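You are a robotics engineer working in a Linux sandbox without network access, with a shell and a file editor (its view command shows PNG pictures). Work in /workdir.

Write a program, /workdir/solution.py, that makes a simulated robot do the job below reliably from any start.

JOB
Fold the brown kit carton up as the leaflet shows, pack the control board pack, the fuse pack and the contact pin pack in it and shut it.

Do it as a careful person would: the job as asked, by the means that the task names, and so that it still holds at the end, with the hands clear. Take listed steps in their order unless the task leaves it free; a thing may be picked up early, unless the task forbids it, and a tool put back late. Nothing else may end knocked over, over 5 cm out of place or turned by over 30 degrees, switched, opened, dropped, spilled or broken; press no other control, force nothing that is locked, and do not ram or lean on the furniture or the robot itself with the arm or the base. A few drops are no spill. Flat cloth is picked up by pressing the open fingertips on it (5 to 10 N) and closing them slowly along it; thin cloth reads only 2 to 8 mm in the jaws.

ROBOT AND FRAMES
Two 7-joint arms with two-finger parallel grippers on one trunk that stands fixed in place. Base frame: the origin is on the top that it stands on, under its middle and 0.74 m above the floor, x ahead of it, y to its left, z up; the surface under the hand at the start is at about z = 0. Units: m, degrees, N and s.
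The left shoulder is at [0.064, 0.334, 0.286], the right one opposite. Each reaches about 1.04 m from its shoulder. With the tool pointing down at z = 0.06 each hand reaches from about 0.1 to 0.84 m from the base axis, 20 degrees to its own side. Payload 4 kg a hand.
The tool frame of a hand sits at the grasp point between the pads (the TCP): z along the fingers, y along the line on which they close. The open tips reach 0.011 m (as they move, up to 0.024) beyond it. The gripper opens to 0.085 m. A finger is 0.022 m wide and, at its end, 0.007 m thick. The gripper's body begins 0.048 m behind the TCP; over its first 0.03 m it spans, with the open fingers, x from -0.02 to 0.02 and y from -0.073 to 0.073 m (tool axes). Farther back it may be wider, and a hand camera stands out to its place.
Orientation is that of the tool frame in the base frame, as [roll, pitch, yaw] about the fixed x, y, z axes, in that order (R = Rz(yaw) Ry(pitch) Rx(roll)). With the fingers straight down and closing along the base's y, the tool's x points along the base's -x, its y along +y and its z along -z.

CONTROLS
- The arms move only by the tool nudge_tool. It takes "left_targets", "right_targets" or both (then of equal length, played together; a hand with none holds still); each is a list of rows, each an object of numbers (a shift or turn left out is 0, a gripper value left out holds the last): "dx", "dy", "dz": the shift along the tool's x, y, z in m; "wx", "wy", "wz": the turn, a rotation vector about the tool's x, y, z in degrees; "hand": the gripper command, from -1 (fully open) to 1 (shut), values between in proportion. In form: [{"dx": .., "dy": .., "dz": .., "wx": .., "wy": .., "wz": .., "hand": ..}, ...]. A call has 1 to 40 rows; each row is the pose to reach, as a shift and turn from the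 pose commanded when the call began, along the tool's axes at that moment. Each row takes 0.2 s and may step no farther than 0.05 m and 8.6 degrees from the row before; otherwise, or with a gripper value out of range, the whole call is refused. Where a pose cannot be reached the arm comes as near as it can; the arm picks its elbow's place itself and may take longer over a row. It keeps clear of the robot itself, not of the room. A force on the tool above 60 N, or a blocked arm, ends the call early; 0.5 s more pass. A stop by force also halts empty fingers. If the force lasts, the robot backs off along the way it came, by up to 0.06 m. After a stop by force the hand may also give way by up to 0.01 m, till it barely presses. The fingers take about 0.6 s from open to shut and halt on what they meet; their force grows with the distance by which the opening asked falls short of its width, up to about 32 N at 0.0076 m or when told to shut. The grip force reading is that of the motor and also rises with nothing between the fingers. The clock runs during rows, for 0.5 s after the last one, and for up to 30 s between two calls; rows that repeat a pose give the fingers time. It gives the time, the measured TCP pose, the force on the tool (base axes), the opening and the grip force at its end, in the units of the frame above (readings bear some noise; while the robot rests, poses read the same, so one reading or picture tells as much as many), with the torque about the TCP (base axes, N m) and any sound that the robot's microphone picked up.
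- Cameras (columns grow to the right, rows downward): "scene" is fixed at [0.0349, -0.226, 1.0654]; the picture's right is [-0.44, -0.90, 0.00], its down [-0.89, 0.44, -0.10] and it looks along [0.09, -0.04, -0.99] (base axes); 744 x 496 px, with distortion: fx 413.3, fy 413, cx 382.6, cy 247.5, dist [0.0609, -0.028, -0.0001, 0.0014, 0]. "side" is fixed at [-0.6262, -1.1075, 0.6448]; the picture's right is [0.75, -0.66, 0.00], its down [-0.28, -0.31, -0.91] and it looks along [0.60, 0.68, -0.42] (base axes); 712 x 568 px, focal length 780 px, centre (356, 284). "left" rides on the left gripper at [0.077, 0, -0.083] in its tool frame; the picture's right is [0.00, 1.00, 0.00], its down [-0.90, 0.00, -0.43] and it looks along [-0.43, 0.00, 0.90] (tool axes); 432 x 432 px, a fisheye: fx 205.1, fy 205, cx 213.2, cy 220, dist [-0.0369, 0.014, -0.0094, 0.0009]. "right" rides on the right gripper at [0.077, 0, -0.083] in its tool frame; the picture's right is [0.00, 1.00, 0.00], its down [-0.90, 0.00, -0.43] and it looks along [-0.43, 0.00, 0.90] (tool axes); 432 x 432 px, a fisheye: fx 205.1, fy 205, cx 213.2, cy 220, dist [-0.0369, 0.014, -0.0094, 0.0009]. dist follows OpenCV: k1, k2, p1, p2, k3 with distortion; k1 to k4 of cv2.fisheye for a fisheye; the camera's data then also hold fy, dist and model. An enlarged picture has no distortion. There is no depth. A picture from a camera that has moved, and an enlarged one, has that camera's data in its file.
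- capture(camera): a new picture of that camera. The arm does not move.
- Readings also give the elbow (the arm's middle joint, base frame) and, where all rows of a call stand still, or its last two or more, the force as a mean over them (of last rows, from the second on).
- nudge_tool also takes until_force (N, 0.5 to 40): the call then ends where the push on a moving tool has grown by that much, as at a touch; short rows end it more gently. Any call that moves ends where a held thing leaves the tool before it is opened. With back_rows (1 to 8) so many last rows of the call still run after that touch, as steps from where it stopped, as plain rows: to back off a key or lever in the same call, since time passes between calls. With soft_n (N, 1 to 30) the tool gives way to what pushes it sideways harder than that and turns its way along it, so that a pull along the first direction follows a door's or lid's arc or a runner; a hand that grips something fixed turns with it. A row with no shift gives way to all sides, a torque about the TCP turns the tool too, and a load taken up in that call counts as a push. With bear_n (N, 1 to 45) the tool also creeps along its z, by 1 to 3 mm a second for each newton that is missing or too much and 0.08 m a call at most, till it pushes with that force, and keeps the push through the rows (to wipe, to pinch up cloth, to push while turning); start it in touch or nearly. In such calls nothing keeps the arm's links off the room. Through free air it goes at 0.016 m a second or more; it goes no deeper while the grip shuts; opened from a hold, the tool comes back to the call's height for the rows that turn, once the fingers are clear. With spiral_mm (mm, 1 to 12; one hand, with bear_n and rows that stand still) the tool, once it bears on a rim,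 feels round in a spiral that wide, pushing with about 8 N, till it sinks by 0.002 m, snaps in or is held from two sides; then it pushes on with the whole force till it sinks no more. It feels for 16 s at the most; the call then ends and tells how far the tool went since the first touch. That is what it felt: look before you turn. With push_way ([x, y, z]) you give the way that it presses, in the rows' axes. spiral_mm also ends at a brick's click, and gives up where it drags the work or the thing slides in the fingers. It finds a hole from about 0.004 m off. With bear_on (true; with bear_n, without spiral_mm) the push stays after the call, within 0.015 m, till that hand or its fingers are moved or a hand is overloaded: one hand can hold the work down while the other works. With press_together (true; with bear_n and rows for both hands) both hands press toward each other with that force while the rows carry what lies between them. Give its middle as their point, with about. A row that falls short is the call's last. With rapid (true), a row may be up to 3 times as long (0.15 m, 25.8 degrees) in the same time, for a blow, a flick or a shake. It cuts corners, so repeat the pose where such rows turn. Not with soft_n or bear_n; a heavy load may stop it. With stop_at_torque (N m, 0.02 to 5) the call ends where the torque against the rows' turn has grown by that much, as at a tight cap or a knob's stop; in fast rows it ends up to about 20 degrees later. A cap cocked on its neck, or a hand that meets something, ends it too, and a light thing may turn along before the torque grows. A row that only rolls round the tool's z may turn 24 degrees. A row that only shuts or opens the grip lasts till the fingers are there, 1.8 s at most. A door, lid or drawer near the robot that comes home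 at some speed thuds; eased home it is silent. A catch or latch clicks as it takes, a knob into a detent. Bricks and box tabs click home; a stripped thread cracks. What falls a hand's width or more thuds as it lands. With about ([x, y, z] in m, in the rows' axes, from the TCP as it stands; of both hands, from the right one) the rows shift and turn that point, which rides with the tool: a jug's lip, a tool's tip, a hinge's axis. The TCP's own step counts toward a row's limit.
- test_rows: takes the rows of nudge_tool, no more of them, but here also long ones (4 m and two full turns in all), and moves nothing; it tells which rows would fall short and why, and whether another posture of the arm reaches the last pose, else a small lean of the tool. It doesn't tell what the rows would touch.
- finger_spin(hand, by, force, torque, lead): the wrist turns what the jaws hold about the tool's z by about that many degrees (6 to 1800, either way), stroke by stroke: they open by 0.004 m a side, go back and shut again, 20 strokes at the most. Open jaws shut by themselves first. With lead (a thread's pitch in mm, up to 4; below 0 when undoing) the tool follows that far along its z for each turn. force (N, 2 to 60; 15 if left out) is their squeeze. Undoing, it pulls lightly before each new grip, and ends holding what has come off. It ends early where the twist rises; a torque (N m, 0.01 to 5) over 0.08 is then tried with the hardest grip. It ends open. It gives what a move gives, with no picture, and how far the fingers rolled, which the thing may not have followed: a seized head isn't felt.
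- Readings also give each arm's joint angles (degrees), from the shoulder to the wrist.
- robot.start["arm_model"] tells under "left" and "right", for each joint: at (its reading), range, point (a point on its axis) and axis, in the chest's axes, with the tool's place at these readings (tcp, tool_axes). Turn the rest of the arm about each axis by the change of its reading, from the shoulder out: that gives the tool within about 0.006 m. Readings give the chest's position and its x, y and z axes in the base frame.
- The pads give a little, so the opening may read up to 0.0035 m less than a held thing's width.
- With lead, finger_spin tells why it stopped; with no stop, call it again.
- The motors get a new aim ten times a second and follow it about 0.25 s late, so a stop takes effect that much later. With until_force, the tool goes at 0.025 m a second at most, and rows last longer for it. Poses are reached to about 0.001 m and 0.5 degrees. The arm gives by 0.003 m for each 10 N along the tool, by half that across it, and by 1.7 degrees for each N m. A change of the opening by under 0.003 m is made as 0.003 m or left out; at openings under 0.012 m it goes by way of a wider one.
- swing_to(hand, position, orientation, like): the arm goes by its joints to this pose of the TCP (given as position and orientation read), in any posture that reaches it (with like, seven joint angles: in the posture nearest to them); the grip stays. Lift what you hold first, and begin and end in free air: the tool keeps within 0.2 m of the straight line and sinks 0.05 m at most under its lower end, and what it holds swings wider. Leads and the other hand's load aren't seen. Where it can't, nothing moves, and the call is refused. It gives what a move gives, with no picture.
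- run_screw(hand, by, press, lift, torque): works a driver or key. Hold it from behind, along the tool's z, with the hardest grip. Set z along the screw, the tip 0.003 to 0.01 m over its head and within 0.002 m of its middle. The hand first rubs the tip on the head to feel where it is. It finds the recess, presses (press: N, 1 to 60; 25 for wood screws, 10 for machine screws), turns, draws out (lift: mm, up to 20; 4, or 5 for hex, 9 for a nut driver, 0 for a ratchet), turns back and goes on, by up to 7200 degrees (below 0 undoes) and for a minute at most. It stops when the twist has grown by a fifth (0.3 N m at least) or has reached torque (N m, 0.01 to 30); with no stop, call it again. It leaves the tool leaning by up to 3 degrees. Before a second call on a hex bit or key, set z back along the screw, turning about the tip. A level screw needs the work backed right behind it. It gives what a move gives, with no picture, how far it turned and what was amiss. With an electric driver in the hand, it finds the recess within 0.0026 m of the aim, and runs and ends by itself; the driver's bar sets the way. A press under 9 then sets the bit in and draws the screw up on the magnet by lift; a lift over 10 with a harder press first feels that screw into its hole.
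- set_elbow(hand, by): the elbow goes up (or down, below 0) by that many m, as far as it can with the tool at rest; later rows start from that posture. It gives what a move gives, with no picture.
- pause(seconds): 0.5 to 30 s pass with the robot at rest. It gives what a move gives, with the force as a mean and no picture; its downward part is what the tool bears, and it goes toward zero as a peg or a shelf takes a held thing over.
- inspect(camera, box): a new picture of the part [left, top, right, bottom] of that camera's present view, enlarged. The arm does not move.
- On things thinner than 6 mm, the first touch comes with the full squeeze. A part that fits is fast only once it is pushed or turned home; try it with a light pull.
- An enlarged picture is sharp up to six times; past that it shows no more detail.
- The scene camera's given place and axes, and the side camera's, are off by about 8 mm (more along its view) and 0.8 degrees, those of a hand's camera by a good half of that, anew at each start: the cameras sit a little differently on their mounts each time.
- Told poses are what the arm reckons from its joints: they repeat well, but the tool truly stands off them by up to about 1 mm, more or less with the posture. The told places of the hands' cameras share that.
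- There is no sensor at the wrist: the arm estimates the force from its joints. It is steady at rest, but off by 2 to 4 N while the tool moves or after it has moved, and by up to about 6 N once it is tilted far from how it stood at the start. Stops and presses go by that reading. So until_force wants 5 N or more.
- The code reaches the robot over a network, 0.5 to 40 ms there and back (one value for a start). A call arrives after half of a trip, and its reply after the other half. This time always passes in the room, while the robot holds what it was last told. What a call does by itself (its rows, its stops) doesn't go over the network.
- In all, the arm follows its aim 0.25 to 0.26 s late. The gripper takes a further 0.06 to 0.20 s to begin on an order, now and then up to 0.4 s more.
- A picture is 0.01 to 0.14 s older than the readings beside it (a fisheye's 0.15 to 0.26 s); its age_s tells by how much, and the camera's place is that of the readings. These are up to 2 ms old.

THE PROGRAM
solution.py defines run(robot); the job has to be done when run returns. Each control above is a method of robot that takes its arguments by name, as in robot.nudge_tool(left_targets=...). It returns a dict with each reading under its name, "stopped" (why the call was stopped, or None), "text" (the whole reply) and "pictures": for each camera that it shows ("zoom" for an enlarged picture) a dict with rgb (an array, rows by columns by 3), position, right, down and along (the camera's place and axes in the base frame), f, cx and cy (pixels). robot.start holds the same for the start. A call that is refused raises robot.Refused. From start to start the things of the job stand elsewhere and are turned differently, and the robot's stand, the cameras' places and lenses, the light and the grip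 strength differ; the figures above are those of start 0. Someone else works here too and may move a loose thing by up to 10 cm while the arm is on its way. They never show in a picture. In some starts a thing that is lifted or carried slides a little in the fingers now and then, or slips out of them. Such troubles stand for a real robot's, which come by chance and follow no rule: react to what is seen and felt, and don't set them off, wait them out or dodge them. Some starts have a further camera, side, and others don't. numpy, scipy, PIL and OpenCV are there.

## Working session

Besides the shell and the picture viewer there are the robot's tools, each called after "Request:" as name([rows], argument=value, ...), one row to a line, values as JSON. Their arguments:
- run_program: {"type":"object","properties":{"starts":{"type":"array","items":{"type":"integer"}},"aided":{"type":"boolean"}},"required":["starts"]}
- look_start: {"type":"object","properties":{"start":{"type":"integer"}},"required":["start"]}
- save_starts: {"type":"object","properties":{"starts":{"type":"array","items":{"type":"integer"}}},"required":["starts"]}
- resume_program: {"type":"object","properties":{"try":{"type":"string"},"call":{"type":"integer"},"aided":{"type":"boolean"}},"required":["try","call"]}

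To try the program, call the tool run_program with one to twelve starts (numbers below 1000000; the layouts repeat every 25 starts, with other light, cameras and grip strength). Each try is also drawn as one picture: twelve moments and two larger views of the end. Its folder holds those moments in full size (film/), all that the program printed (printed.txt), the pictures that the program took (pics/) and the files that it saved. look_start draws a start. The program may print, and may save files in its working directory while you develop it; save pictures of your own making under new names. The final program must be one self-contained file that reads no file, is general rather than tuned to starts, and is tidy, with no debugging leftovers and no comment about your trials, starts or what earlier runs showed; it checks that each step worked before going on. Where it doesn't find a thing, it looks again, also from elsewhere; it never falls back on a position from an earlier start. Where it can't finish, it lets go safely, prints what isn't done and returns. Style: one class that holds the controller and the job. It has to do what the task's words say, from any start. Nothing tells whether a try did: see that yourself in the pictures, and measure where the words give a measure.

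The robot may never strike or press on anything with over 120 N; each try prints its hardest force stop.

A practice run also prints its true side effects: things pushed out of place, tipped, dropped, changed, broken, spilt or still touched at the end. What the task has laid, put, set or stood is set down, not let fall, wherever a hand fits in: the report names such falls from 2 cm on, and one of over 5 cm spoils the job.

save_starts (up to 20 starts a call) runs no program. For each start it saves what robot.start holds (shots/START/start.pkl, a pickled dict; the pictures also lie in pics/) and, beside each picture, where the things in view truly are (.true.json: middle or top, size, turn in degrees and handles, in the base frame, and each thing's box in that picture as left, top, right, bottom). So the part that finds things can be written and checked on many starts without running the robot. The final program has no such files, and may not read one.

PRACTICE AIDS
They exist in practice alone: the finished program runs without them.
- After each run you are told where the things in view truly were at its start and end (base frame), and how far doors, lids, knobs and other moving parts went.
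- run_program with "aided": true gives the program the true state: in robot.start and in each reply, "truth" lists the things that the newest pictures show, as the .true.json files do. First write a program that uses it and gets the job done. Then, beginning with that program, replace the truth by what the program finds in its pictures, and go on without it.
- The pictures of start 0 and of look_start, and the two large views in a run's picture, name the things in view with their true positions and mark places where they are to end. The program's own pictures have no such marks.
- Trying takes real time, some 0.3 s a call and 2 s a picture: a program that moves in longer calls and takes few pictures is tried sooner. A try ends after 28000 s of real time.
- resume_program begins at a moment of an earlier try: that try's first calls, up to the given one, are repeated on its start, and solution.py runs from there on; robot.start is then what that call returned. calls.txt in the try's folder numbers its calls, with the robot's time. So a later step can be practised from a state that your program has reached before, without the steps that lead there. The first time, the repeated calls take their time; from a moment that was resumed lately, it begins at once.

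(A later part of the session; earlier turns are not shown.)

Request:
run_program(starts=[25,28,37,39,41,43,46,48,49,67,80,59], aided=true)

```text
start 25: the program ran to its end; ended at 1372 s after 871 calls; force stops 6, the hardest at 63 N; side effects: none; picture: runs/069_start25/film.png
truly, at the start (base frame, m): brown kit carton middle [0.041, -0.162, 0.002], turned 162.0 degrees; control board pack middle [0.078, -0.583, 0.01], turned 160.0 degrees; brown kit carton inside top [0.041, -0.163, 0.003], turned 162.0 degrees; fuse pack middle [0.21, -0.623, 0.009], turned -76.0 degrees; contact pin pack middle [0.181, 0.045, 0.009], turned -155.0 degrees; brown kit carton left front ear middle [0.183, -0.099, 0.002], turned to -0.0 degrees (shut 90.0, open 0.0); leaflet middle [0.388, -0.327, 0.133], turned -109.0 degrees; clipboard middle [0.46, 0.23, 0.009], turned -87.0 degrees; brown kit carton left side middle [0.152, -0.197, 0.002], turned to 0.0 degrees (shut 90.0, open 0.0); brown kit carton inner wall middle [0.088, -0.014, 0.002], turned to -0.0 degrees (shut 90.0, open 0.0); brown kit carton wall top middle [0.08, -0.04, 0.002], turned to -0.0 degrees (shut 90.0, open 0.0); brown kit carton front wall middle [0.072, -0.066, 0.002], turned to -0.0 degrees (shut 90.0, open 0.0); tape dispenser middle [0.53, -0.73, 0.036], turned -80.0 degrees; brown kit carton left back ear middle [0.121, -0.292, 0.002], turned to 0.0 degrees (shut 90.0, open 0.0)
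truly, at the end (base frame, m): brown kit carton middle [0.268, 0.041, 0.002], turned 169.0 degrees; control board pack middle [0.238, 0.061, 0.013], turned -101.0 degrees; brown kit carton inside top [0.268, 0.04, 0.003], turned 169.0 degrees; fuse pack middle [0.292, -0.012, 0.012], turned -10.0 degrees; contact pin pack middle [0.31, 0.056, 0.012], turned -101.0 degrees; brown kit carton wall top middle [0.283, 0.114, 0.05], turned to 87.7 degrees (shut 90.0, open 0.0); brown kit carton lid middle [0.267, 0.036, 0.048], turned to 92.7 degrees (shut 90.0, open 0.0); brown kit carton front wall middle [0.283, 0.117, 0.026], turned to 89.4 degrees (shut 90.0, open 0.0); brown kit carton back wall middle [0.253, -0.034, 0.026], turned to 88.9 degrees (shut 90.0, open 0.0); brown kit carton inner wall middle [0.282, 0.11, 0.026], turned to 91.5 degrees (shut 90.0, open 0.0); brown kit carton lid flap middle [0.281, 0.106, 0.026], turned to 87.3 degrees (shut 90.0, open 0.0); brown kit carton left lid wing middle [0.354, 0.021, 0.029], turned to 87.8 degrees (shut 90.0, open 0.0); brown kit carton left side middle [0.358, 0.024, 0.026], turned to 89.4 degrees (shut 90.0, open 0.0); brown kit carton right back ear middle [0.191, -0.018, 0.026], turned to 89.5 degrees (shut 90.0, open 0.0); brown kit carton right front ear middle [0.221, 0.126, 0.026], turned to 89.6 degrees (shut 90.0, open 0.0); brown kit carton right lid wing middle [0.182, 0.055, 0.029], turned to 88.4 degrees (shut 90.0, open 0.0)
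truly, parts that move: brown kit carton left front ear turns from 90 (shut) to 0 (open) degrees: -0 at the start, -62.9 to 145.9 on the way, 89.6 at the end; brown kit carton left side turns from 90 (shut) to 0 (open) degrees: 0 at the start, 0 to 156 on the way, 89.4 at the end; brown kit carton inner wall turns from 90 (shut) to 0 (open) degrees: -0 at the start, -0 to 115.2 on the way, 91.5 at the end; brown kit carton wall top turns from 90 (shut) to 0 (open) degrees: -0 at the start, -0 to 89.4 on the way, 87.7 at the end; brown kit carton front wall turns from 90 (shut) to 0 (open) degrees: -0 at the start, -0.3 to 90.6 on the way, 89.4 at the end; brown kit carton left back ear turns from 90 (shut) to 0 (open) degrees: 0 at the start, -62.9 to 145.8 on the way, 89.5 at the end; brown kit carton right front ear turns from 90 (shut) to 0 (open) degrees: -0 at the start, -61.3 to 143.1 on the way, 89.6 at the end; brown kit carton right side turns from 90 (shut) to 0 (open) degrees: 0 at the start, 0 to 155.5 on the way, 89.1 at the end

start 28: the program ran to its end; ended at 1269 s after 785 calls; force stops 0; side effects: kit on the floor; picture: runs/069_start28/film.png
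truly, at the start (base frame, m): brown kit carton middle [0.081, 0.158, 0.002], turned -11.0 degrees; control board pack middle [0.25, 0.544, 0.01], turned 97.0 degrees; brown kit carton inside top [0.082, 0.159, 0.003], turned -11.0 degrees; fuse pack middle [0.115, 0.582, 0.009], turned 85.0 degrees; contact pin pack middle [0.217, -0.206, 0.009], turned 161.0 degrees; brown kit carton right side middle [0.195, 0.135, 0.002], turned to 0.0 degrees (shut 90.0, open 0.0); brown kit carton right front ear middle [0.175, 0.035, 0.002], turned to -0.0 degrees (shut 90.0, open 0.0); brown kit carton right back ear middle [0.214, 0.233, 0.002], turned to 0.0 degrees (shut 90.0, open 0.0); brown kit carton front wall middle [0.062, 0.059, 0.002], turned to -0.0 degrees (shut 90.0, open 0.0); brown kit carton wall top middle [0.056, 0.032, 0.002], turned to -0.0 degrees (shut 90.0, open 0.0)
truly, at the end (base frame, m): brown kit carton middle [0.232, -0.529, -0.738], turned 1.0 degrees; control board pack middle [0.201, -0.555, -0.727], turned -89.0 degrees; brown kit carton inside top [0.232, -0.528, -0.737], turned 1.0 degrees; fuse pack middle [0.288, -0.586, -0.699], turned -178.0 degrees; contact pin pack middle [0.28, -0.563, -0.728], turned 91.0 degrees
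truly, parts that move: brown kit carton right side turns from 90 (shut) to 0 (open) degrees: 0 at the start, 0 to 149.4 on the way, 88.7 at the end; brown kit carton right front ear turns from 90 (shut) to 0 (open) degrees: -0 at the start, -38.7 to 144.8 on the way, 89.6 at the end; brown kit carton right back ear turns from 90 (shut) to 0 (open) degrees: 0 at the start, -38.7 to 145.4 on the way, 87.1 at the end; brown kit carton front wall turns from 90 (shut) to 0 (open) degrees: -0 at the start, -3.9 to 90.6 on the way, 89.5 at the end; brown kit carton wall top turns from 90 (shut) to 0 (open) degrees: -0 at the start, -0 to 85.5 on the way, 79.3 at the end; brown kit carton right lid wing turns from 90 (shut) to 0 (open) degrees: 0 at the start, 0 to 147.3 on the way, 72.4 at the end; brown kit carton lid turns from 90 (shut) to 0 (open) degrees: 0 at the start, -0.8 to 50.9 on the way, 24.9 at the end; brown kit carton back wall turns from 90 (shut) to 0 (open) degrees: -0 at the start, -3.4 to 90.9 on the way, 49 at the end

start 37: the program ran to its end; ended at 763 s after 487 calls; force stops 6, the hardest at 66 N; side effects: none; picture: runs/069_start37/film.png
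truly, at the start (base frame, m): brown kit carton middle [0.135, 0.155, 0.002], turned 9.0 degrees; control board pack middle [-0.009, 0.59, 0.01], turned -82.0 degrees; brown kit carton inside top [0.134, 0.157, 0.003], turned 9.0 degrees; fuse pack middle [0.202, 0.519, 0.009], turned -4.0 degrees; contact pin pack middle [0.232, -0.235, 0.009], turned -180.0 degrees; brown kit carton right front ear middle [0.265, 0.073, 0.002], turned to -0.0 degrees (shut 90.0, open 0.0); brown kit carton right side middle [0.249, 0.174, 0.002], turned to 0.0 degrees (shut 90.0, open 0.0); brown kit carton inner wall middle [0.16, 0.002, 0.002], turned to 0.0 degrees (shut 90.0, open 0.0); brown kit carton wall top middle [0.156, 0.028, 0.002], turned to -0.0 degrees (shut 90.0, open 0.0); brown kit carton front wall middle [0.151, 0.055, 0.002], turned to -0.0 degrees (shut 90.0, open 0.0); brown kit carton right back ear middle [0.232, 0.273, 0.002], turned to 0.0 degrees (shut 90.0, open 0.0); brown kit carton back wall middle [0.118, 0.254, 0.002], turned to -0.0 degrees (shut 90.0, open 0.0); brown kit carton left front ear middle [0.037, 0.035, 0.002], turned to -0.0 degrees (shut 90.0, open 0.0); brown kit carton right lid wing middle [0.206, 0.369, 0.002], turned to 0.0 degrees (shut 90.0, open 0.0); brown kit carton left side middle [0.02, 0.136, 0.002], turned to 0.0 degrees (shut 90.0, open 0.0)
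truly, at the end (base frame, m): brown kit carton middle [0.251, -0.112, 0.002], turned 1.0 degrees; control board pack middle [-0.009, 0.59, 0.01], turned -82.0 degrees; brown kit carton inside top [0.251, -0.11, 0.003], turned 1.0 degrees; fuse pack middle [0.231, 0.541, 0.009], turned 1.0 degrees; contact pin pack middle [0.139, 0.63, 0.009], turned 0.0 degrees; brown kit carton inner wall middle [0.253, -0.205, 0.061], turned to 73.3 degrees (shut 90.0, open 0.0); brown kit carton lid middle [0.247, 0.084, 0.002], turned to 0.0 degrees (shut 90.0, open 0.0); brown kit carton back wall middle [0.249, -0.011, 0.002], turned to -0.0 degrees (shut 90.0, open 0.0); brown kit carton left back ear middle [0.185, -0.038, 0.026], turned to 84.2 degrees (shut 90.0, open 0.0); brown kit carton right back ear middle [0.315, -0.035, 0.026], turned to 83.4 degrees (shut 90.0, open 0.0); brown kit carton wall top middle [0.253, -0.221, 0.042], turned to 12.2 degrees (shut 90.0, open 0.0); brown kit carton front wall middle [0.253, -0.204, 0.02], turned to 50.5 degrees (shut 90.0, open 0.0); brown kit carton right front ear middle [0.315, -0.186, 0.026], turned to 86.3 degrees (shut 90.0, open 0.0); brown kit carton left front ear middle [0.19, -0.188, 0.026], turned to 87.2 degrees (shut 90.0, open 0.0); brown kit carton right side middle [0.343, -0.11, 0.026], turned to 88.9 degrees (shut 90.0, open 0.0); brown kit carton left lid wing middle [0.142, 0.085, 0.002], turned to 0.7 degrees (shut 90.0, open 0.0)
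truly, parts that move: brown kit carton right front ear turns from 90 (shut) to 0 (open) degrees: -0 at the start, -50.2 to 145.1 on the way, 86.3 at the end; brown kit carton right side turns from 90 (shut) to 0 (open) degrees: 0 at the start, 0 to 152.4 on the way, 88.9 at the end; brown kit carton inner wall turns from 90 (shut) to 0 (open) degrees: 0 at the start, 0 to 131.5 on the way, 73.3 at the end; brown kit carton wall top turns from 90 (shut) to 0 (open) degrees: -0 at the start, -0 to 28.3 on the way, 12.2 at the end; brown kit carton front wall turns from 90 (shut) to 0 (open) degrees: -0 at the start, -3.3 to 90.5 on the way, 50.5 at the end; brown kit carton right back ear turns from 90 (shut) to 0 (open) degrees: 0 at the start, -50.2 to 144.4 on the way, 83.4 at the end; brown kit carton back wall turns from 90 (shut) to 0 (open) degrees: -0 at the start, -0.5 to 0.9 on the way, -0 at the end; brown kit carton left front ear turns from 90 (shut) to 0 (open) degrees: -0 at the start, -54.9 to 148.1 on the way, 87.2 at the end

start 39: the program ran to its end; ended at 1097 s after 684 calls; force stops 1, the hardest at 60 N; side effects: none; picture: runs/069_start39/film.png
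truly, at the start (base frame, m): brown kit carton middle [0.109, 0.172, 0.002], turned -14.0 degrees; control board pack middle [0.103, 0.686, 0.01], turned -178.0 degrees; brown kit carton inside top [0.109, 0.174, 0.003], turned -14.0 degrees; fuse pack middle [0.251, 0.509, 0.009], turned 12.0 degrees; contact pin pack middle [0.281, 0.031, 0.009], turned 92.0 degrees; brown kit carton right side middle [0.221, 0.144, 0.002], turned to 0.0 degrees (shut 90.0, open 0.0); brown kit carton right front ear middle [0.196, 0.045, 0.002], turned to -0.0 degrees (shut 90.0, open 0.0); brown kit carton right back ear middle [0.246, 0.241, 0.002], turned to 0.0 degrees (shut 90.0, open 0.0); brown kit carton lid flap middle [0.18, 0.451, 0.002], turned to 0.0 degrees (shut 90.0, open 0.0); brown kit carton right lid wing middle [0.26, 0.34, 0.002], turned to 0.0 degrees (shut 90.0, open 0.0); brown kit carton front wall middle [0.084, 0.075, 0.002], turned to -0.0 degrees (shut 90.0, open 0.0); brown kit carton wall top middle [0.078, 0.048, 0.002], turned to -0.0 degrees (shut 90.0, open 0.0)
truly, at the end (base frame, m): brown kit carton middle [0.247, -0.087, 0.002], turned -4.0 degrees; control board pack middle [0.212, -0.098, 0.013], turned 87.0 degrees; brown kit carton inside top [0.247, -0.085, 0.003], turned -4.0 degrees; fuse pack middle [0.284, -0.043, 0.012], turned 177.0 degrees; contact pin pack middle [0.285, -0.108, 0.012], turned 87.0 degrees; brown kit carton wall top middle [0.242, -0.16, 0.05], turned to 89.8 degrees (shut 90.0, open 0.0); brown kit carton lid middle [0.247, -0.079, 0.048], turned to 93.5 degrees (shut 90.0, open 0.0); brown kit carton right front ear middle [0.305, -0.164, 0.026], turned to 89.6 degrees (shut 90.0, open 0.0); brown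 kit carton back wall middle [0.252, -0.009, 0.026], turned to 87.4 degrees (shut 90.0, open 0.0); brown kit carton front wall middle [0.242, -0.163, 0.026], turned to 89.4 degrees (shut 90.0, open 0.0); brown kit carton inner wall middle [0.243, -0.156, 0.026], turned to 89.4 degrees (shut 90.0, open 0.0); brown kit carton lid flap middle [0.243, -0.152, 0.027], turned to 86.1 degrees (shut 90.0, open 0.0); brown kit carton right back ear middle [0.316, -0.017, 0.026], turned to 89.4 degrees (shut 90.0, open 0.0); brown kit carton right lid wing middle [0.335, -0.088, 0.03], turned to 87.7 degrees (shut 90.0, open 0.0); brown kit carton right side middle [0.339, -0.092, 0.026], turned to 89.4 degrees (shut 90.0, open 0.0); brown kit carton left front ear middle [0.18, -0.156, 0.026], turned to 89.6 degrees (shut 90.0, open 0.0)
truly, parts that move: brown kit carton right side turns from 90 (shut) to 0 (open) degrees: 0 at the start, 0 to 153.5 on the way, 89.4 at the end; brown kit carton right front ear turns from 90 (shut) to 0 (open) degrees: -0 at the start, -54.3 to 146.5 on the way, 89.6 at the end; brown kit carton right back ear turns from 90 (shut) to 0 (open) degrees: 0 at the start, -54.2 to 147 on the way, 89.4 at the end; brown kit carton lid flap turns from 90 (shut) to 0 (open) degrees: 0 at the start, 0 to 103.8 on the way, 86.1 at the end; brown kit carton right lid wing turns from 90 (shut) to 0 (open) degrees: 0 at the start, 0 to 147.8 on the way, 87.7 at the end; brown kit carton front wall turns from 90 (shut) to 0 (open) degrees: -0 at the start, -3 to 89.8 on the way, 89.4 at the end; brown kit carton wall top turns from 90 (shut) to 0 (open) degrees: -0 at the start, -0 to 90.3 on the way, 89.8 at the end; brown kit carton lid turns from 90 (shut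) to 0 (open) degrees: 0 at the start, -1 to 93.5 on the way, 93.5 at the end

start 41: the program ran to its end; ended at 1009 s after 640 calls; force stops 1, the hardest at 60 N; side effects: none; picture: runs/069_start41/film.png
truly, at the start (base frame, m): brown kit carton middle [0.233, -0.298, 0.002], turned 14.0 degrees; control board pack middle [0.035, 0.133, 0.01], turned 83.0 degrees; brown kit carton inside top [0.233, -0.297, 0.003], turned 14.0 degrees; fuse pack middle [0.172, 0.081, 0.009], turned -9.0 degrees; contact pin pack middle [0.097, -0.637, 0.009], turned 123.0 degrees; brown kit carton right lid wing middle [0.287, -0.08, 0.002], turned to 0.0 degrees (shut 90.0, open 0.0); brown kit carton right back ear middle [0.321, -0.173, 0.002], turned to 0.0 degrees (shut 90.0, open 0.0); brown kit carton inner wall middle [0.27, -0.449, 0.002], turned to 0.0 degrees (shut 90.0, open 0.0); brown kit carton lid middle [0.186, -0.108, 0.002], turned to 0.0 degrees (shut 90.0, open 0.0); brown kit carton lid flap middle [0.164, -0.019, 0.002], turned to 0.0 degrees (shut 90.0, open 0.0); brown kit carton right front ear middle [0.37, -0.37, 0.002], turned to -0.0 degrees (shut 90.0, open 0.0); brown kit carton wall top middle [0.264, -0.423, 0.002], turned to -0.0 degrees (shut 90.0, open 0.0); brown kit carton back wall middle [0.209, -0.2, 0.002], turned to -0.0 degrees (shut 90.0, open 0.0); brown kit carton right side middle [0.345, -0.271, 0.002], turned to 0.0 degrees (shut 90.0, open 0.0); brown kit carton front wall middle [0.257, -0.396, 0.002], turned to -0.0 degrees (shut 90.0, open 0.0); brown kit carton left lid wing middle [0.083, -0.13, 0.002], turned to 0.0 degrees (shut 90.0, open 0.0)
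truly, at the end (base frame, m): brown kit carton middle [0.248, -0.083, 0.002], turned -2.0 degrees; control board pack middle [0.214, -0.095, 0.013], turned 88.0 degrees; brown kit carton inside top [0.248, -0.081, 0.003], turned -2.0 degrees; fuse pack middle [0.284, -0.039, 0.012], turned -1.0 degrees; contact pin pack middle [0.286, -0.105, 0.012], turned -92.0 degrees; brown kit carton wall top middle [0.245, -0.157, 0.05], turned to 88.1 degrees (shut 90.0, open 0.0); brown kit carton lid middle [0.248, -0.076, 0.048], turned to 93.9 degrees (shut 90.0, open 0.0); brown kit carton right front ear middle [0.307, -0.159, 0.026], turned to 89.6 degrees (shut 90.0, open 0.0); brown kit carton back wall middle [0.251, -0.005, 0.026], turned to 87.4 degrees (shut 90.0, open 0.0); brown kit carton front wall middle [0.245, -0.16, 0.026], turned to 89.4 degrees (shut 90.0, open 0.0); brown kit carton inner wall middle [0.245, -0.153, 0.026], turned to 91.0 degrees (shut 90.0, open 0.0); brown kit carton lid flap middle [0.245, -0.148, 0.027], turned to 85.8 degrees (shut 90.0, open 0.0); brown kit carton right back ear middle [0.315, -0.012, 0.026], turned to 89.4 degrees (shut 90.0, open 0.0); brown kit carton right lid wing middle [0.336, -0.082, 0.029], turned to 87.8 degrees (shut 90.0, open 0.0); brown kit carton right side middle [0.339, -0.087, 0.026], turned to 89.4 degrees (shut 90.0, open 0.0); brown kit carton left back ear middle [0.186, -0.007, 0.026], turned to 89.4 degrees (shut 90.0, open 0.0)
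truly, parts that move: brown kit carton right lid wing turns from 90 (shut) to 0 (open) degrees: 0 at the start, 0 to 149.6 on the way, 87.8 at the end; brown kit carton right back ear turns from 90 (shut) to 0 (open) degrees: 0 at the start, -54.8 to 145.9 on the way, 89.4 at the end; brown kit carton inner wall turns from 90 (shut) to 0 (open) degrees: 0 at the start, 0 to 132.2 on the way, 91 at the end; brown kit carton lid turns from 90 (shut) to 0 (open) degrees: 0 at the start, -5.6 to 93.9 on the way, 93.9 at the end; brown kit carton lid flap turns from 90 (shut) to 0 (open) degrees: 0 at the start, 0 to 106.7 on the way, 85.8 at the end; brown kit carton right front ear turns from 90 (shut) to 0 (open) degrees: -0 at the start, -54.9 to 145.6 on the way, 89.6 at the end; brown kit carton wall top turns from 90 (shut) to 0 (open) degrees: -0 at the start, -0 to 90.3 on the way, 88.1 at the end; brown kit carton back wall turns from 90 (shut) to 0 (open) degrees: -0 at the start, -4 to 90.5 on the way, 87.4 at the end

start 43: the program ran to its end; ended at 553 s after 358 calls; force stops 0; side effects: none; picture: runs/069_start43/film.png
truly, at the start (base frame, m): brown kit carton middle [0.094, 0.144, 0.002], turned 5.0 degrees; control board pack middle [0.048, 0.549, 0.01], turned -45.0 degrees; brown kit carton inside top [0.094, 0.146, 0.003], turned 5.0 degrees; fuse pack middle [0.193, 0.541, 0.009], turned -137.0 degrees; contact pin pack middle [0.08, -0.172, 0.009], turned 133.0 degrees; brown kit carton right front ear middle [0.217, 0.052, 0.002], turned to -0.0 degrees (shut 90.0, open 0.0); brown kit carton right side middle [0.209, 0.154, 0.002], turned to 0.0 degrees (shut 90.0, open 0.0); brown kit carton right back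 ear middle [0.201, 0.254, 0.002], turned to 0.0 degrees (shut 90.0, open 0.0); brown kit carton front wall middle [0.102, 0.044, 0.002], turned to -0.0 degrees (shut 90.0, open 0.0); brown kit carton wall top middle [0.104, 0.016, 0.002], turned to -0.0 degrees (shut 90.0, open 0.0); brown kit carton inner wall middle [0.107, -0.01, 0.002], turned to 0.0 degrees (shut 90.0, open 0.0); brown kit carton lid flap middle [0.07, 0.43, 0.002], turned to 0.0 degrees (shut 90.0, open 0.0); brown kit carton back wall middle [0.086, 0.245, 0.002], turned to -0.0 degrees (shut 90.0, open 0.0)
truly, at the end (base frame, m): brown kit carton middle [0.09, 0.163, 0.002], turned -2.0 degrees; control board pack middle [0.11, 0.631, 0.01], turned -90.0 degrees; brown kit carton inside top [0.09, 0.165, 0.003], turned -2.0 degrees; fuse pack middle [0.23, 0.54, 0.009], turned -90.0 degrees; contact pin pack middle [0.23, 0.66, 0.009], turned -180.0 degrees; brown kit carton left side middle [-0.001, 0.167, 0.026], turned to 89.6 degrees (shut 90.0, open 0.0); brown kit carton left back ear middle [-0.012, 0.264, 0.025], turned to -31.4 degrees (shut 90.0, open 0.0); brown kit carton back wall middle [0.094, 0.264, 0.002], turned to -0.0 degrees (shut 90.0, open 0.0); brown kit carton right side middle [0.183, 0.16, 0.026], turned to 86.9 degrees (shut 90.0, open 0.0); brown kit carton right back ear middle [0.2, 0.256, 0.025], turned to -29.0 degrees (shut 90.0, open 0.0); brown kit carton right front ear middle [0.151, 0.084, 0.027], turned to 83.1 degrees (shut 90.0, open 0.0); brown kit carton left front ear middle [-0.023, 0.072, 0.025], turned to -39.2 degrees (shut 90.0, open 0.0); brown kit carton front wall middle [0.086, 0.063, 0.002], turned to 0.0 degrees (shut 90.0, open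 0.0); brown kit carton lid middle [0.098, 0.359, 0.002], turned to -0.0 degrees (shut 90.0, open 0.0); brown kit carton wall top middle [0.085, 0.035, 0.002], turned to 0.1 degrees (shut 90.0, open 0.0); brown kit carton left lid wing middle [-0.007, 0.366, 0.002], turned to 0.4 degrees (shut 90.0, open 0.0)
truly, parts that move: brown kit carton right front ear turns from 90 (shut) to 0 (open) degrees: -0 at the start, -57.8 to 143.9 on the way, 83.1 at the end; brown kit carton right side turns from 90 (shut) to 0 (open) degrees: 0 at the start, 0 to 154.5 on the way, 86.9 at the end; brown kit carton right back ear turns from 90 (shut) to 0 (open) degrees: 0 at the start, -57.8 to 0.1 on the way, -29 at the end; brown kit carton front wall turns from 90 (shut) to 0 (open) degrees: -0 at the start, -0 to 0.2 on the way, 0 at the end; brown kit carton wall top turns from 90 (shut) to 0 (open) degrees: -0 at the start, -0 to 0.2 on the way, 0.1 at the end; brown kit carton inner wall turns from 90 (shut) to 0 (open) degrees: 0 at the start, 0 to 0 on the way, 0 at the end; brown kit carton lid flap turns from 90 (shut) to 0 (open) degrees: 0 at the start, 0 to 0.1 on the way, 0.1 at the end; brown kit carton back wall turns from 90 (shut) to 0 (open) degrees: -0 at the start, -0 to 0.2 on the way, -0 at the end

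start 46: the program ran to its end; ended at 878 s after 568 calls; force stops 1, the hardest at 60 N; side effects: none; picture: runs/069_start46/film.png
truly, at the start (base frame, m): brown kit carton middle [0.143, -0.172, 0.002], turned 3.0 degrees; control board pack middle [0.07, 0.226, 0.01], turned -89.0 degrees; brown kit carton inside top [0.143, -0.17, 0.003], turned 3.0 degrees; fuse pack middle [0.29, 0.155, 0.009], turned 168.0 degrees; contact pin pack middle [0.209, -0.434, 0.009], turned 177.0 degrees; brown kit carton right back ear middle [0.253, -0.066, 0.002], turned to 0.0 degrees (shut 90.0, open 0.0); brown kit carton right front ear middle [0.264, -0.268, 0.002], turned to -0.0 degrees (shut 90.0, open 0.0); brown kit carton right lid wing middle [0.238, 0.033, 0.002], turned to 0.0 degrees (shut 90.0, open 0.0); brown kit carton right side middle [0.259, -0.166, 0.002], turned to 0.0 degrees (shut 90.0, open 0.0); brown kit carton inner wall middle [0.151, -0.327, 0.002], turned to 0.0 degrees (shut 90.0, open 0.0)
truly, at the end (base frame, m): brown kit carton middle [0.237, -0.067, 0.002], turned -3.0 degrees; control board pack middle [0.261, -0.542, 0.01], turned -90.0 degrees; brown kit carton inside top [0.237, -0.065, 0.003], turned -3.0 degrees; fuse pack middle [0.14, -0.63, 0.009], turned 1.0 degrees; contact pin pack middle [0.209, -0.434, 0.009], turned 177.0 degrees; brown kit carton lid middle [0.248, 0.129, 0.002], turned to 0.1 degrees (shut 90.0, open 0.0); brown kit carton back wall middle [0.242, 0.034, 0.002], turned to -0.1 degrees (shut 90.0, open 0.0); brown kit carton right back ear middle [0.306, 0.006, 0.027], turned to 83.7 degrees (shut 90.0, open 0.0); brown kit carton left back ear middle [0.176, 0.012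, 0.026], turned to 85.4 degrees (shut 90.0, open 0.0); brown kit carton left lid wing middle [0.143, 0.138, 0.002], turned to 0.8 degrees (shut 90.0, open 0.0); brown kit carton right lid wing middle [0.353, 0.126, 0.002], turned to 0.7 degrees (shut 90.0, open 0.0); brown kit carton lid flap middle [0.253, 0.22, 0.002], turned to 0.0 degrees (shut 90.0, open 0.0); brown kit carton inner wall middle [0.231, -0.17, 0.051], turned to 66.3 degrees (shut 90.0, open 0.0); brown kit carton left side middle [0.145, -0.062, 0.026], turned to 88.5 degrees (shut 90.0, open 0.0); brown kit carton right side middle [0.329, -0.072, 0.026], turned to 87.9 degrees (shut 90.0, open 0.0); brown kit carton wall top middle [0.23, -0.185, 0.03], turned to 34.8 degrees (shut 90.0, open 0.0)
truly, parts that move: brown kit carton right back ear turns from 90 (shut) to 0 (open) degrees: 0 at the start, -49.2 to 145.5 on the way, 83.7 at the end; brown kit carton right front ear turns from 90 (shut) to 0 (open) degrees: -0 at the start, -49.2 to 145.5 on the way, 84.1 at the end; brown kit carton right lid wing turns from 90 (shut) to 0 (open) degrees: 0 at the start, 0 to 0.8 on the way, 0.7 at the end; brown kit carton right side turns from 90 (shut) to 0 (open) degrees: 0 at the start, 0 to 152.1 on the way, 87.9 at the end; brown kit carton inner wall turns from 90 (shut) to 0 (open) degrees: 0 at the start, 0 to 130.7 on the way, 66.3 at the end; brown kit carton lid flap turns from 90 (shut) to 0 (open) degrees: 0 at the start, 0 to 0 on the way, 0 at the end; brown kit carton lid turns from 90 (shut) to 0 (open) degrees: 0 at the start, -0.2 to 4 on the way, 0.1 at the end; brown kit carton back wall turns from 90 (shut) to 0 (open) degrees: -0 at the start, -5.2 to 0.8 on the way, -0.1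 at the end

start 48: the program ran to its end; ended at 1138 s after 711 calls; force stops 0; side effects: none; picture: runs/069_start48/film.png
truly, at the start (base frame, m): brown kit carton middle [0.176, 0.12, 0.002], turned 26.0 degrees; control board pack middle [0.061, 0.548, 0.01], turned -79.0 degrees; brown kit carton inside top [0.176, 0.122, 0.003], turned 26.0 degrees; fuse pack middle [0.247, 0.546, 0.009], turned -168.0 degrees; contact pin pack middle [0.218, -0.189, 0.009], turned -133.0 degrees; brown kit carton right front ear middle [0.325, 0.079, 0.002], turned to -0.0 degrees (shut 90.0, open 0.0); brown kit carton inner wall middle [0.245, -0.019, 0.002], turned to 0.0 degrees (shut 90.0, open 0.0); brown kit carton wall top middle [0.233, 0.005, 0.002], turned to -0.0 degrees (shut 90.0, open 0.0); brown kit carton front wall middle [0.221, 0.03, 0.002], turned to -0.0 degrees (shut 90.0, open 0.0); brown kit carton right side middle [0.28, 0.171, 0.002], turned to 0.0 degrees (shut 90.0, open 0.0); brown kit carton left front ear middle [0.118, -0.023, 0.002], turned to -0.0 degrees (shut 90.0, open 0.0); brown kit carton right back ear middle [0.236, 0.261, 0.002], turned to 0.0 degrees (shut 90.0, open 0.0); brown kit carton back wall middle [0.132, 0.211, 0.002], turned to -0.0 degrees (shut 90.0, open 0.0); brown kit carton left side middle [0.073, 0.069, 0.002], turned to 0.0 degrees (shut 90.0, open 0.0); brown kit carton right lid wing middle [0.183, 0.346, 0.002], turned to 0.0 degrees (shut 90.0, open 0.0); brown kit carton left back ear middle [0.029, 0.159, 0.002], turned to 0.0 degrees (shut 90.0, open 0.0)
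truly, at the end (base frame, m): brown kit carton middle [0.253, -0.089, 0.002], turned 2.0 degrees; control board pack middle [0.217, -0.103, 0.013], turned 91.0 degrees; brown kit carton inside top [0.253, -0.087, 0.003], turned 2.0 degrees; fuse pack middle [0.284, -0.044, 0.012], turned 2.0 degrees; contact pin pack middle [0.289, -0.11, 0.012], turned -88.0 degrees; brown kit carton wall top middle [0.255, -0.162, 0.05], turned to 88.8 degrees (shut 90.0, open 0.0); brown kit carton lid middle [0.253, -0.082, 0.048], turned to 93.9 degrees (shut 90.0, open 0.0); brown kit carton front wall middle [0.256, -0.166, 0.026], turned to 89.4 degrees (shut 90.0, open 0.0); brown kit carton right front ear middle [0.318, -0.161, 0.026], turned to 89.6 degrees (shut 90.0, open 0.0); brown kit carton back wall middle [0.251, -0.011, 0.026], turned to 87.4 degrees (shut 90.0, open 0.0); brown kit carton inner wall middle [0.255, -0.159, 0.026], turned to 90.4 degrees (shut 90.0, open 0.0); brown kit carton lid flap middle [0.255, -0.154, 0.026], turned to 85.7 degrees (shut 90.0, open 0.0); brown kit carton right back ear middle [0.316, -0.014, 0.026], turned to 89.4 degrees (shut 90.0, open 0.0); brown kit carton right lid wing middle [0.341, -0.082, 0.029], turned to 87.8 degrees (shut 90.0, open 0.0); brown kit carton left back ear middle [0.187, -0.017, 0.026], turned to 89.4 degrees (shut 90.0, open 0.0); brown kit carton right side middle [0.345, -0.086, 0.026], turned to 89.4 degrees (shut 90.0, open 0.0)
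truly, parts that move: brown kit carton right front ear turns from 90 (shut) to 0 (open) degrees: -0 at the start, -49.1 to 144.7 on the way, 89.6 at the end; brown kit carton inner wall turns from 90 (shut) to 0 (open) degrees: 0 at the start, 0 to 132.4 on the way, 90.4 at the end; brown kit carton wall top turns from 90 (shut) to 0 (open) degrees: -0 at the start, -0 to 90.9 on the way, 88.8 at the end; brown kit carton front wall turns from 90 (shut) to 0 (open) degrees: -0 at the start, -3.2 to 90.5 on the way, 89.4 at the end; brown kit carton right side turns from 90 (shut) to 0 (open) degrees: 0 at the start, 0 to 152 on the way, 89.4 at the end; brown kit carton left front ear turns from 90 (shut) to 0 (open) degrees: -0 at the start, -55.7 to 148.5 on the way, 90 at the end; brown kit carton right back ear turns from 90 (shut) to 0 (open) degrees: 0 at the start, -49 to 145.7 on the way, 89.4 at the end; brown kit carton back wall turns from 90 (shut) to 0 (open) degrees: -0 at the start, -4.1 to 90.5 on the way, 87.4 at the end

start 49: the program ran to its end; ended at 1225 s after 793 calls; force stops 0; side effects: none; picture: runs/069_start49/film.png
truly, at the start (base frame, m): brown kit carton middle [0.267, -0.297, 0.002], turned 0.0 degrees; control board pack middle [0.16, 0.127, 0.01], turned -17.0 degrees; brown kit carton inside top [0.267, -0.295, 0.003], turned 0.0 degrees; fuse pack middle [0.277, 0.152, 0.009], turned -33.0 degrees; contact pin pack middle [0.186, -0.57, 0.009], turned 107.0 degrees; brown kit carton right lid wing middle [0.372, -0.097, 0.002], turned to 0.0 degrees (shut 90.0, open 0.0); brown kit carton right front ear middle [0.383, -0.399, 0.002], turned to -0.0 degrees (shut 90.0, open 0.0); brown kit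 carton inner wall middle [0.268, -0.452, 0.002], turned to 0.0 degrees (shut 90.0, open 0.0); brown kit carton wall top middle [0.268, -0.425, 0.002], turned to -0.0 degrees (shut 90.0, open 0.0); brown kit carton right back ear middle [0.382, -0.196, 0.002], turned to 0.0 degrees (shut 90.0, open 0.0); brown kit carton front wall middle [0.268, -0.398, 0.002], turned to -0.0 degrees (shut 90.0, open 0.0); brown kit carton lid flap middle [0.266, -0.01, 0.002], turned to 0.0 degrees (shut 90.0, open 0.0); brown kit carton lid middle [0.266, -0.101, 0.002], turned to 0.0 degrees (shut 90.0, open 0.0); brown kit carton right side middle [0.383, -0.296, 0.002], turned to 0.0 degrees (shut 90.0, open 0.0); brown kit carton left front ear middle [0.152, -0.4, 0.002], turned to -0.0 degrees (shut 90.0, open 0.0); brown kit carton back wall middle [0.267, -0.196, 0.002], turned to -0.0 degrees (shut 90.0, open 0.0)
truly, at the end (base frame, m): brown kit carton middle [0.265, -0.079, 0.002], turned -6.0 degrees; control board pack middle [0.32, -0.57, 0.01], turned -180.0 degrees; brown kit carton inside top [0.265, -0.077, 0.003], turned -6.0 degrees; fuse pack middle [0.29, -0.691, 0.009], turned -180.0 degrees; contact pin pack middle [0.186, -0.57, 0.009], turned 107.0 degrees; brown kit carton wall top middle [0.258, -0.152, 0.05], turned to 88.6 degrees (shut 90.0, open 0.0); brown kit carton left side middle [0.174, -0.069, 0.026], turned to 89.1 degrees (shut 90.0, open 0.0); brown kit carton left front ear middle [0.195, -0.145, 0.026], turned to 89.6 degrees (shut 90.0, open 0.0); brown kit carton inner wall middle [0.258, -0.148, 0.026], turned to 90.6 degrees (shut 90.0, open 0.0); brown kit carton front wall middle [0.257, -0.155, 0.026], turned to 89.4 degrees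 (shut 90.0, open 0.0); brown kit carton left back ear middle [0.208, 0.003, 0.026], turned to 84.7 degrees (shut 90.0, open 0.0); brown kit carton back wall middle [0.275, 0.017, 0.016], turned to 37.5 degrees (shut 90.0, open 0.0); brown kit carton right front ear middle [0.32, -0.158, 0.026], turned to 89.6 degrees (shut 90.0, open 0.0); brown kit carton right side middle [0.357, -0.088, 0.026], turned to 89.1 degrees (shut 90.0, open 0.0); brown kit carton right back ear middle [0.338, -0.01, 0.026], turned to 84.7 degrees (shut 90.0, open 0.0); brown kit carton left lid wing middle [0.196, 0.111, 0.068], turned to 86.8 degrees (shut 90.0, open 0.0)
truly, parts that move: brown kit carton right lid wing turns from 90 (shut) to 0 (open) degrees: 0 at the start, 0 to 150 on the way, 87.6 at the end; brown kit carton right front ear turns from 90 (shut) to 0 (open) degrees: -0 at the start, -60.6 to 146.1 on the way, 89.6 at the end; brown kit carton inner wall turns from 90 (shut) to 0 (open) degrees: 0 at the start, 0 to 128.5 on the way, 90.6 at the end; brown kit carton wall top turns from 90 (shut) to 0 (open) degrees: -0 at the start, -0 to 90.1 on the way, 88.6 at the end; brown kit carton right back ear turns from 90 (shut) to 0 (open) degrees: 0 at the start, -60.6 to 144.6 on the way, 84.7 at the end; brown kit carton front wall turns from 90 (shut) to 0 (open) degrees: -0 at the start, -20.4 to 90.5 on the way, 89.4 at the end; brown kit carton lid flap turns from 90 (shut) to 0 (open) degrees: 0 at the start, 0 to 88.8 on the way, 50 at the end; brown kit carton lid turns from 90 (shut) to 0 (open) degrees: 0 at the start, -27.3 to 4.3 on the way, -27.3 at the end

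start 67: the program ran to its end; ended at 1160 s after 727 calls; force stops 1, the hardest at 60 N; side effects: none; picture: runs/069_start67/film.png
truly, at the start (base frame, m): brown kit carton middle [0.057, -0.159, 0.002], turned -14.0 degrees; control board pack middle [0.149, 0.223, 0.01], turned 136.0 degrees; brown kit carton inside top [0.058, -0.157, 0.003], turned -14.0 degrees; fuse pack middle [-0.004, 0.254, 0.009], turned -169.0 degrees; contact pin pack middle [0.214, -0.361, 0.009], turned -15.0 degrees
truly, at the end (base frame, m): brown kit carton middle [0.246, -0.086, 0.002], turned -4.0 degrees; control board pack middle [0.21, -0.094, 0.013], turned 86.0 degrees; brown kit carton inside top [0.246, -0.084, 0.003], turned -4.0 degrees; fuse pack middle [0.281, -0.046, 0.012], turned -6.0 degrees; contact pin pack middle [0.281, -0.108, 0.012], turned 86.0 degrees; brown kit carton right front ear middle [0.303, -0.164, 0.026], turned to 89.6 degrees (shut 90.0, open 0.0)
truly, parts that move: brown kit carton right lid wing turns from 90 (shut) to 0 (open) degrees: 0 at the start, 0 to 147.8 on the way, 87.6 at the end; brown kit carton right back ear turns from 90 (shut) to 0 (open) degrees: 0 at the start, -47.6 to 145.1 on the way, 89.4 at the end; brown kit carton lid flap turns from 90 (shut) to 0 (open) degrees: 0 at the start, 0 to 131.1 on the way, 88.9 at the end; brown kit carton lid turns from 90 (shut) to 0 (open) degrees: 0 at the start, -0.8 to 91.8 on the way, 90.8 at the end; brown kit carton back wall turns from 90 (shut) to 0 (open) degrees: 0 at the start, -4.6 to 91.1 on the way, 88.2 at the end; brown kit carton right side turns from 90 (shut) to 0 (open) degrees: 0 at the start, 0 to 151.7 on the way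, 89.2 at the end; brown kit carton front wall turns from 90 (shut) to 0 (open) degrees: -0 at the start, -3.1 to 90.5 on the way, 89.5 at the end; brown kit carton right front ear turns from 90 (shut) to 0 (open) degrees: -0 at the start, -47.7 to 145.2 on the way, 89.6 at the end

start 80: the program ran to its end; ended at 822 s after 525 calls; force stops 0; side effects: none; picture: runs/069_start80/film.png
truly, at the start (base frame, m): brown kit carton middle [0.224, -0.134, 0.002], turned -3.0 degrees; control board pack middle [0.197, 0.263, 0.01], turned 39.0 degrees; brown kit carton inside top [0.224, -0.132, 0.003], turned -3.0 degrees; fuse pack middle [0.318, 0.268, 0.009], turned -61.0 degrees; contact pin pack middle [0.278, -0.442, 0.009], turned 5.0 degrees; brown kit carton right front ear middle [0.333, -0.243, 0.002], turned to -0.0 degrees (shut 90.0, open 0.0); brown kit carton right lid wing middle [0.34, 0.059, 0.002], turned to 0.0 degrees (shut 90.0, open 0.0); brown kit carton right side middle [0.339, -0.14, 0.002], turned to 0.0 degrees (shut 90.0, open 0.0); brown kit carton right back ear middle [0.344, -0.04, 0.002], turned to 0.0 degrees (shut 90.0, open 0.0); brown kit carton inner wall middle [0.215, -0.289, 0.002], turned to 0.0 degrees (shut 90.0, open 0.0); brown kit carton wall top middle [0.217, -0.262, 0.002], turned to -0.0 degrees (shut 90.0, open 0.0); brown kit carton front wall middle [0.218, -0.235, 0.002], turned to -0.0 degrees (shut 90.0, open 0.0); brown kit carton lid middle [0.234, 0.062, 0.002], turned to 0.0 degrees (shut 90.0, open 0.0); brown kit carton lid flap middle [0.239, 0.153, 0.002], turned to 0.0 degrees (shut 90.0, open 0.0); brown kit carton back wall middle [0.229, -0.034, 0.002], turned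 to -0.0 degrees (shut 90.0, open 0.0)
truly, at the end (base frame, m): brown kit carton middle [0.243, -0.076, 0.002], turned -2.0 degrees; control board pack middle [0.321, -0.571, 0.01], turned -90.0 degrees; brown kit carton inside top [0.243, -0.075, 0.003], turned -2.0 degrees; fuse pack middle [0.2, -0.601, 0.009], turned -179.0 degrees; contact pin pack middle [0.278, -0.442, 0.009], turned 5.0 degrees; brown kit carton lid middle [0.25, 0.12, 0.002], turned to 0.1 degrees (shut 90.0, open 0.0); brown kit carton back wall middle [0.246, 0.024, 0.002], turned to -0.1 degrees (shut 90.0, open 0.0); brown kit carton left back ear middle [0.18, 0.002, 0.026], turned to 84.6 degrees (shut 90.0, open 0.0); brown kit carton right back ear middle [0.311, -0.002, 0.026], turned to 83.5 degrees (shut 90.0, open 0.0); brown kit carton left lid wing middle [0.145, 0.127, 0.002], turned to 0.5 degrees (shut 90.0, open 0.0); brown kit carton right lid wing middle [0.355, 0.119, 0.002], turned to 0.5 degrees (shut 90.0, open 0.0); brown kit carton lid flap middle [0.253, 0.211, 0.002], turned to 0.0 degrees (shut 90.0, open 0.0); brown kit carton inner wall middle [0.239, -0.181, 0.052], turned to 63.7 degrees (shut 90.0, open 0.0); brown kit carton left side middle [0.151, -0.073, 0.026], turned to 88.1 degrees (shut 90.0, open 0.0); brown kit carton right side middle [0.335, -0.08, 0.026], turned to 88.6 degrees (shut 90.0, open 0.0); brown kit carton wall top middle [0.239, -0.195, 0.031], turned to 33.8 degrees (shut 90.0, open 0.0)
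truly, parts that move: brown kit carton right front ear turns from 90 (shut) to 0 (open) degrees: -0 at the start, -57.5 to 144.6 on the way, 83.9 at the end; brown kit carton right lid wing turns from 90 (shut) to 0 (open) degrees: 0 at the start, 0 to 0.5 on the way, 0.5 at the end; brown kit carton right side turns from 90 (shut) to 0 (open) degrees: 0 at the start, 0 to 154.4 on the way, 88.6 at the end; brown kit carton right back ear turns from 90 (shut) to 0 (open) degrees: 0 at the start, -57.5 to 145.5 on the way, 83.5 at the end; brown kit carton inner wall turns from 90 (shut) to 0 (open) degrees: 0 at the start, 0 to 129.2 on the way, 63.7 at the end; brown kit carton wall top turns from 90 (shut) to 0 (open) degrees: -0 at the start, -0 to 70.2 on the way, 33.8 at the end; brown kit carton front wall turns from 90 (shut) to 0 (open) degrees: -0 at the start, -3 to 90.5 on the way, 32.4 at the end; brown kit carton lid turns from 90 (shut) to 0 (open) degrees: 0 at the start, -0.2 to 4.1 on the way, 0.1 at the end

start 59: the program ran to its end; ended at 966 s after 613 calls; force stops 0; side effects: none; picture: runs/069_start59/film.png
truly, at the start (base frame, m): brown kit carton middle [0.247, -0.14, 0.002], turned 1.0 degrees; control board pack middle [0.272, 0.276, 0.01], turned 76.0 degrees; brown kit carton inside top [0.247, -0.138, 0.003], turned 1.0 degrees; fuse pack middle [0.078, 0.138, 0.009], turned -92.0 degrees; contact pin pack middle [0.254, -0.38, 0.009], turned -10.0 degrees; brown kit carton right lid wing middle [0.348, 0.062, 0.002], turned to 0.0 degrees (shut 90.0, open 0.0); brown kit carton right back ear middle [0.36, -0.037, 0.002], turned to 0.0 degrees (shut 90.0, open 0.0); brown kit carton lid middle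 [0.242, 0.056, 0.002], turned to 0.0 degrees (shut 90.0, open 0.0); brown kit carton lid flap middle [0.24, 0.147, 0.002], turned to 0.0 degrees (shut 90.0, open 0.0); brown kit carton back wall middle [0.245, -0.039, 0.002], turned to -0.0 degrees (shut 90.0, open 0.0); brown kit carton right side middle [0.363, -0.137, 0.002], turned to 0.0 degrees (shut 90.0, open 0.0); brown kit carton right front ear middle [0.365, -0.24, 0.002], turned to -0.0 degrees (shut 90.0, open 0.0); brown kit carton inner wall middle [0.251, -0.295, 0.002], turned to 0.0 degrees (shut 90.0, open 0.0); brown kit carton wall top middle [0.25, -0.268, 0.002], turned to -0.0 degrees (shut 90.0, open 0.0); brown kit carton left lid wing middle [0.137, 0.057, 0.002], turned to 0.0 degrees (shut 90.0, open 0.0); brown kit carton front wall middle [0.25, -0.241, 0.002], turned to -0.0 degrees (shut 90.0, open 0.0)
truly, at the end (base frame, m): brown kit carton middle [0.24, -0.074, 0.002], turned 2.0 degrees; control board pack middle [0.292, -0.54, 0.01], turned 0.0 degrees; brown kit carton inside top [0.239, -0.072, 0.003], turned 2.0 degrees; fuse pack middle [0.17, -0.63, 0.009], turned 91.0 degrees; contact pin pack middle [0.32, -0.45, 0.009], turned 0.0 degrees; brown kit carton lid middle [0.232, 0.122, 0.002], turned to 0.1 degrees (shut 90.0, open 0.0); brown kit carton back wall middle [0.235, 0.027, 0.002], turned to -0.1 degrees (shut 90.0, open 0.0); brown kit carton left back ear middle [0.171, 0.0, 0.026], turned to 83.2 degrees (shut 90.0, open 0.0); brown kit carton right back ear middle [0.301, 0.005, 0.026], turned to 83.3 degrees (shut 90.0, open 0.0); brown kit carton left lid wing middle [0.126, 0.121, 0.002], turned to 0.6 degrees (shut 90.0, open 0.0); brown kit carton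 right lid wing middle [0.337, 0.13, 0.002], turned to 0.7 degrees (shut 90.0, open 0.0); brown kit carton lid flap middle [0.228, 0.213, 0.002], turned to 0.0 degrees (shut 90.0, open 0.0); brown kit carton inner wall middle [0.244, -0.178, 0.052], turned to 63.7 degrees (shut 90.0, open 0.0); brown kit carton left side middle [0.147, -0.077, 0.026], turned to 88.3 degrees (shut 90.0, open 0.0); brown kit carton right side middle [0.331, -0.07, 0.026], turned to 89.6 degrees (shut 90.0, open 0.0); brown kit carton wall top middle [0.244, -0.192, 0.031], turned to 33.8 degrees (shut 90.0, open 0.0)
truly, parts that move: brown kit carton right lid wing turns from 90 (shut) to 0 (open) degrees: 0 at the start, 0 to 0.8 on the way, 0.7 at the end; brown kit carton right back ear turns from 90 (shut) to 0 (open) degrees: 0 at the start, -60.5 to 144.6 on the way, 83.3 at the end; brown kit carton lid turns from 90 (shut) to 0 (open) degrees: 0 at the start, -0.2 to 4.2 on the way, 0.1 at the end; brown kit carton lid flap turns from 90 (shut) to 0 (open) degrees: 0 at the start, 0 to 0 on the way, 0 at the end; brown kit carton back wall turns from 90 (shut) to 0 (open) degrees: -0 at the start, -5.5 to 0.9 on the way, -0.1 at the end; brown kit carton right side turns from 90 (shut) to 0 (open) degrees: 0 at the start, 0 to 155.3 on the way, 89.6 at the end; brown kit carton right front ear turns from 90 (shut) to 0 (open) degrees: -0 at the start, -60.5 to 147 on the way, 85.2 at the end; brown kit carton inner wall turns from 90 (shut) to 0 (open) degrees: 0 at the start, 0 to 130.5 on the way, 63.7 at the end
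```

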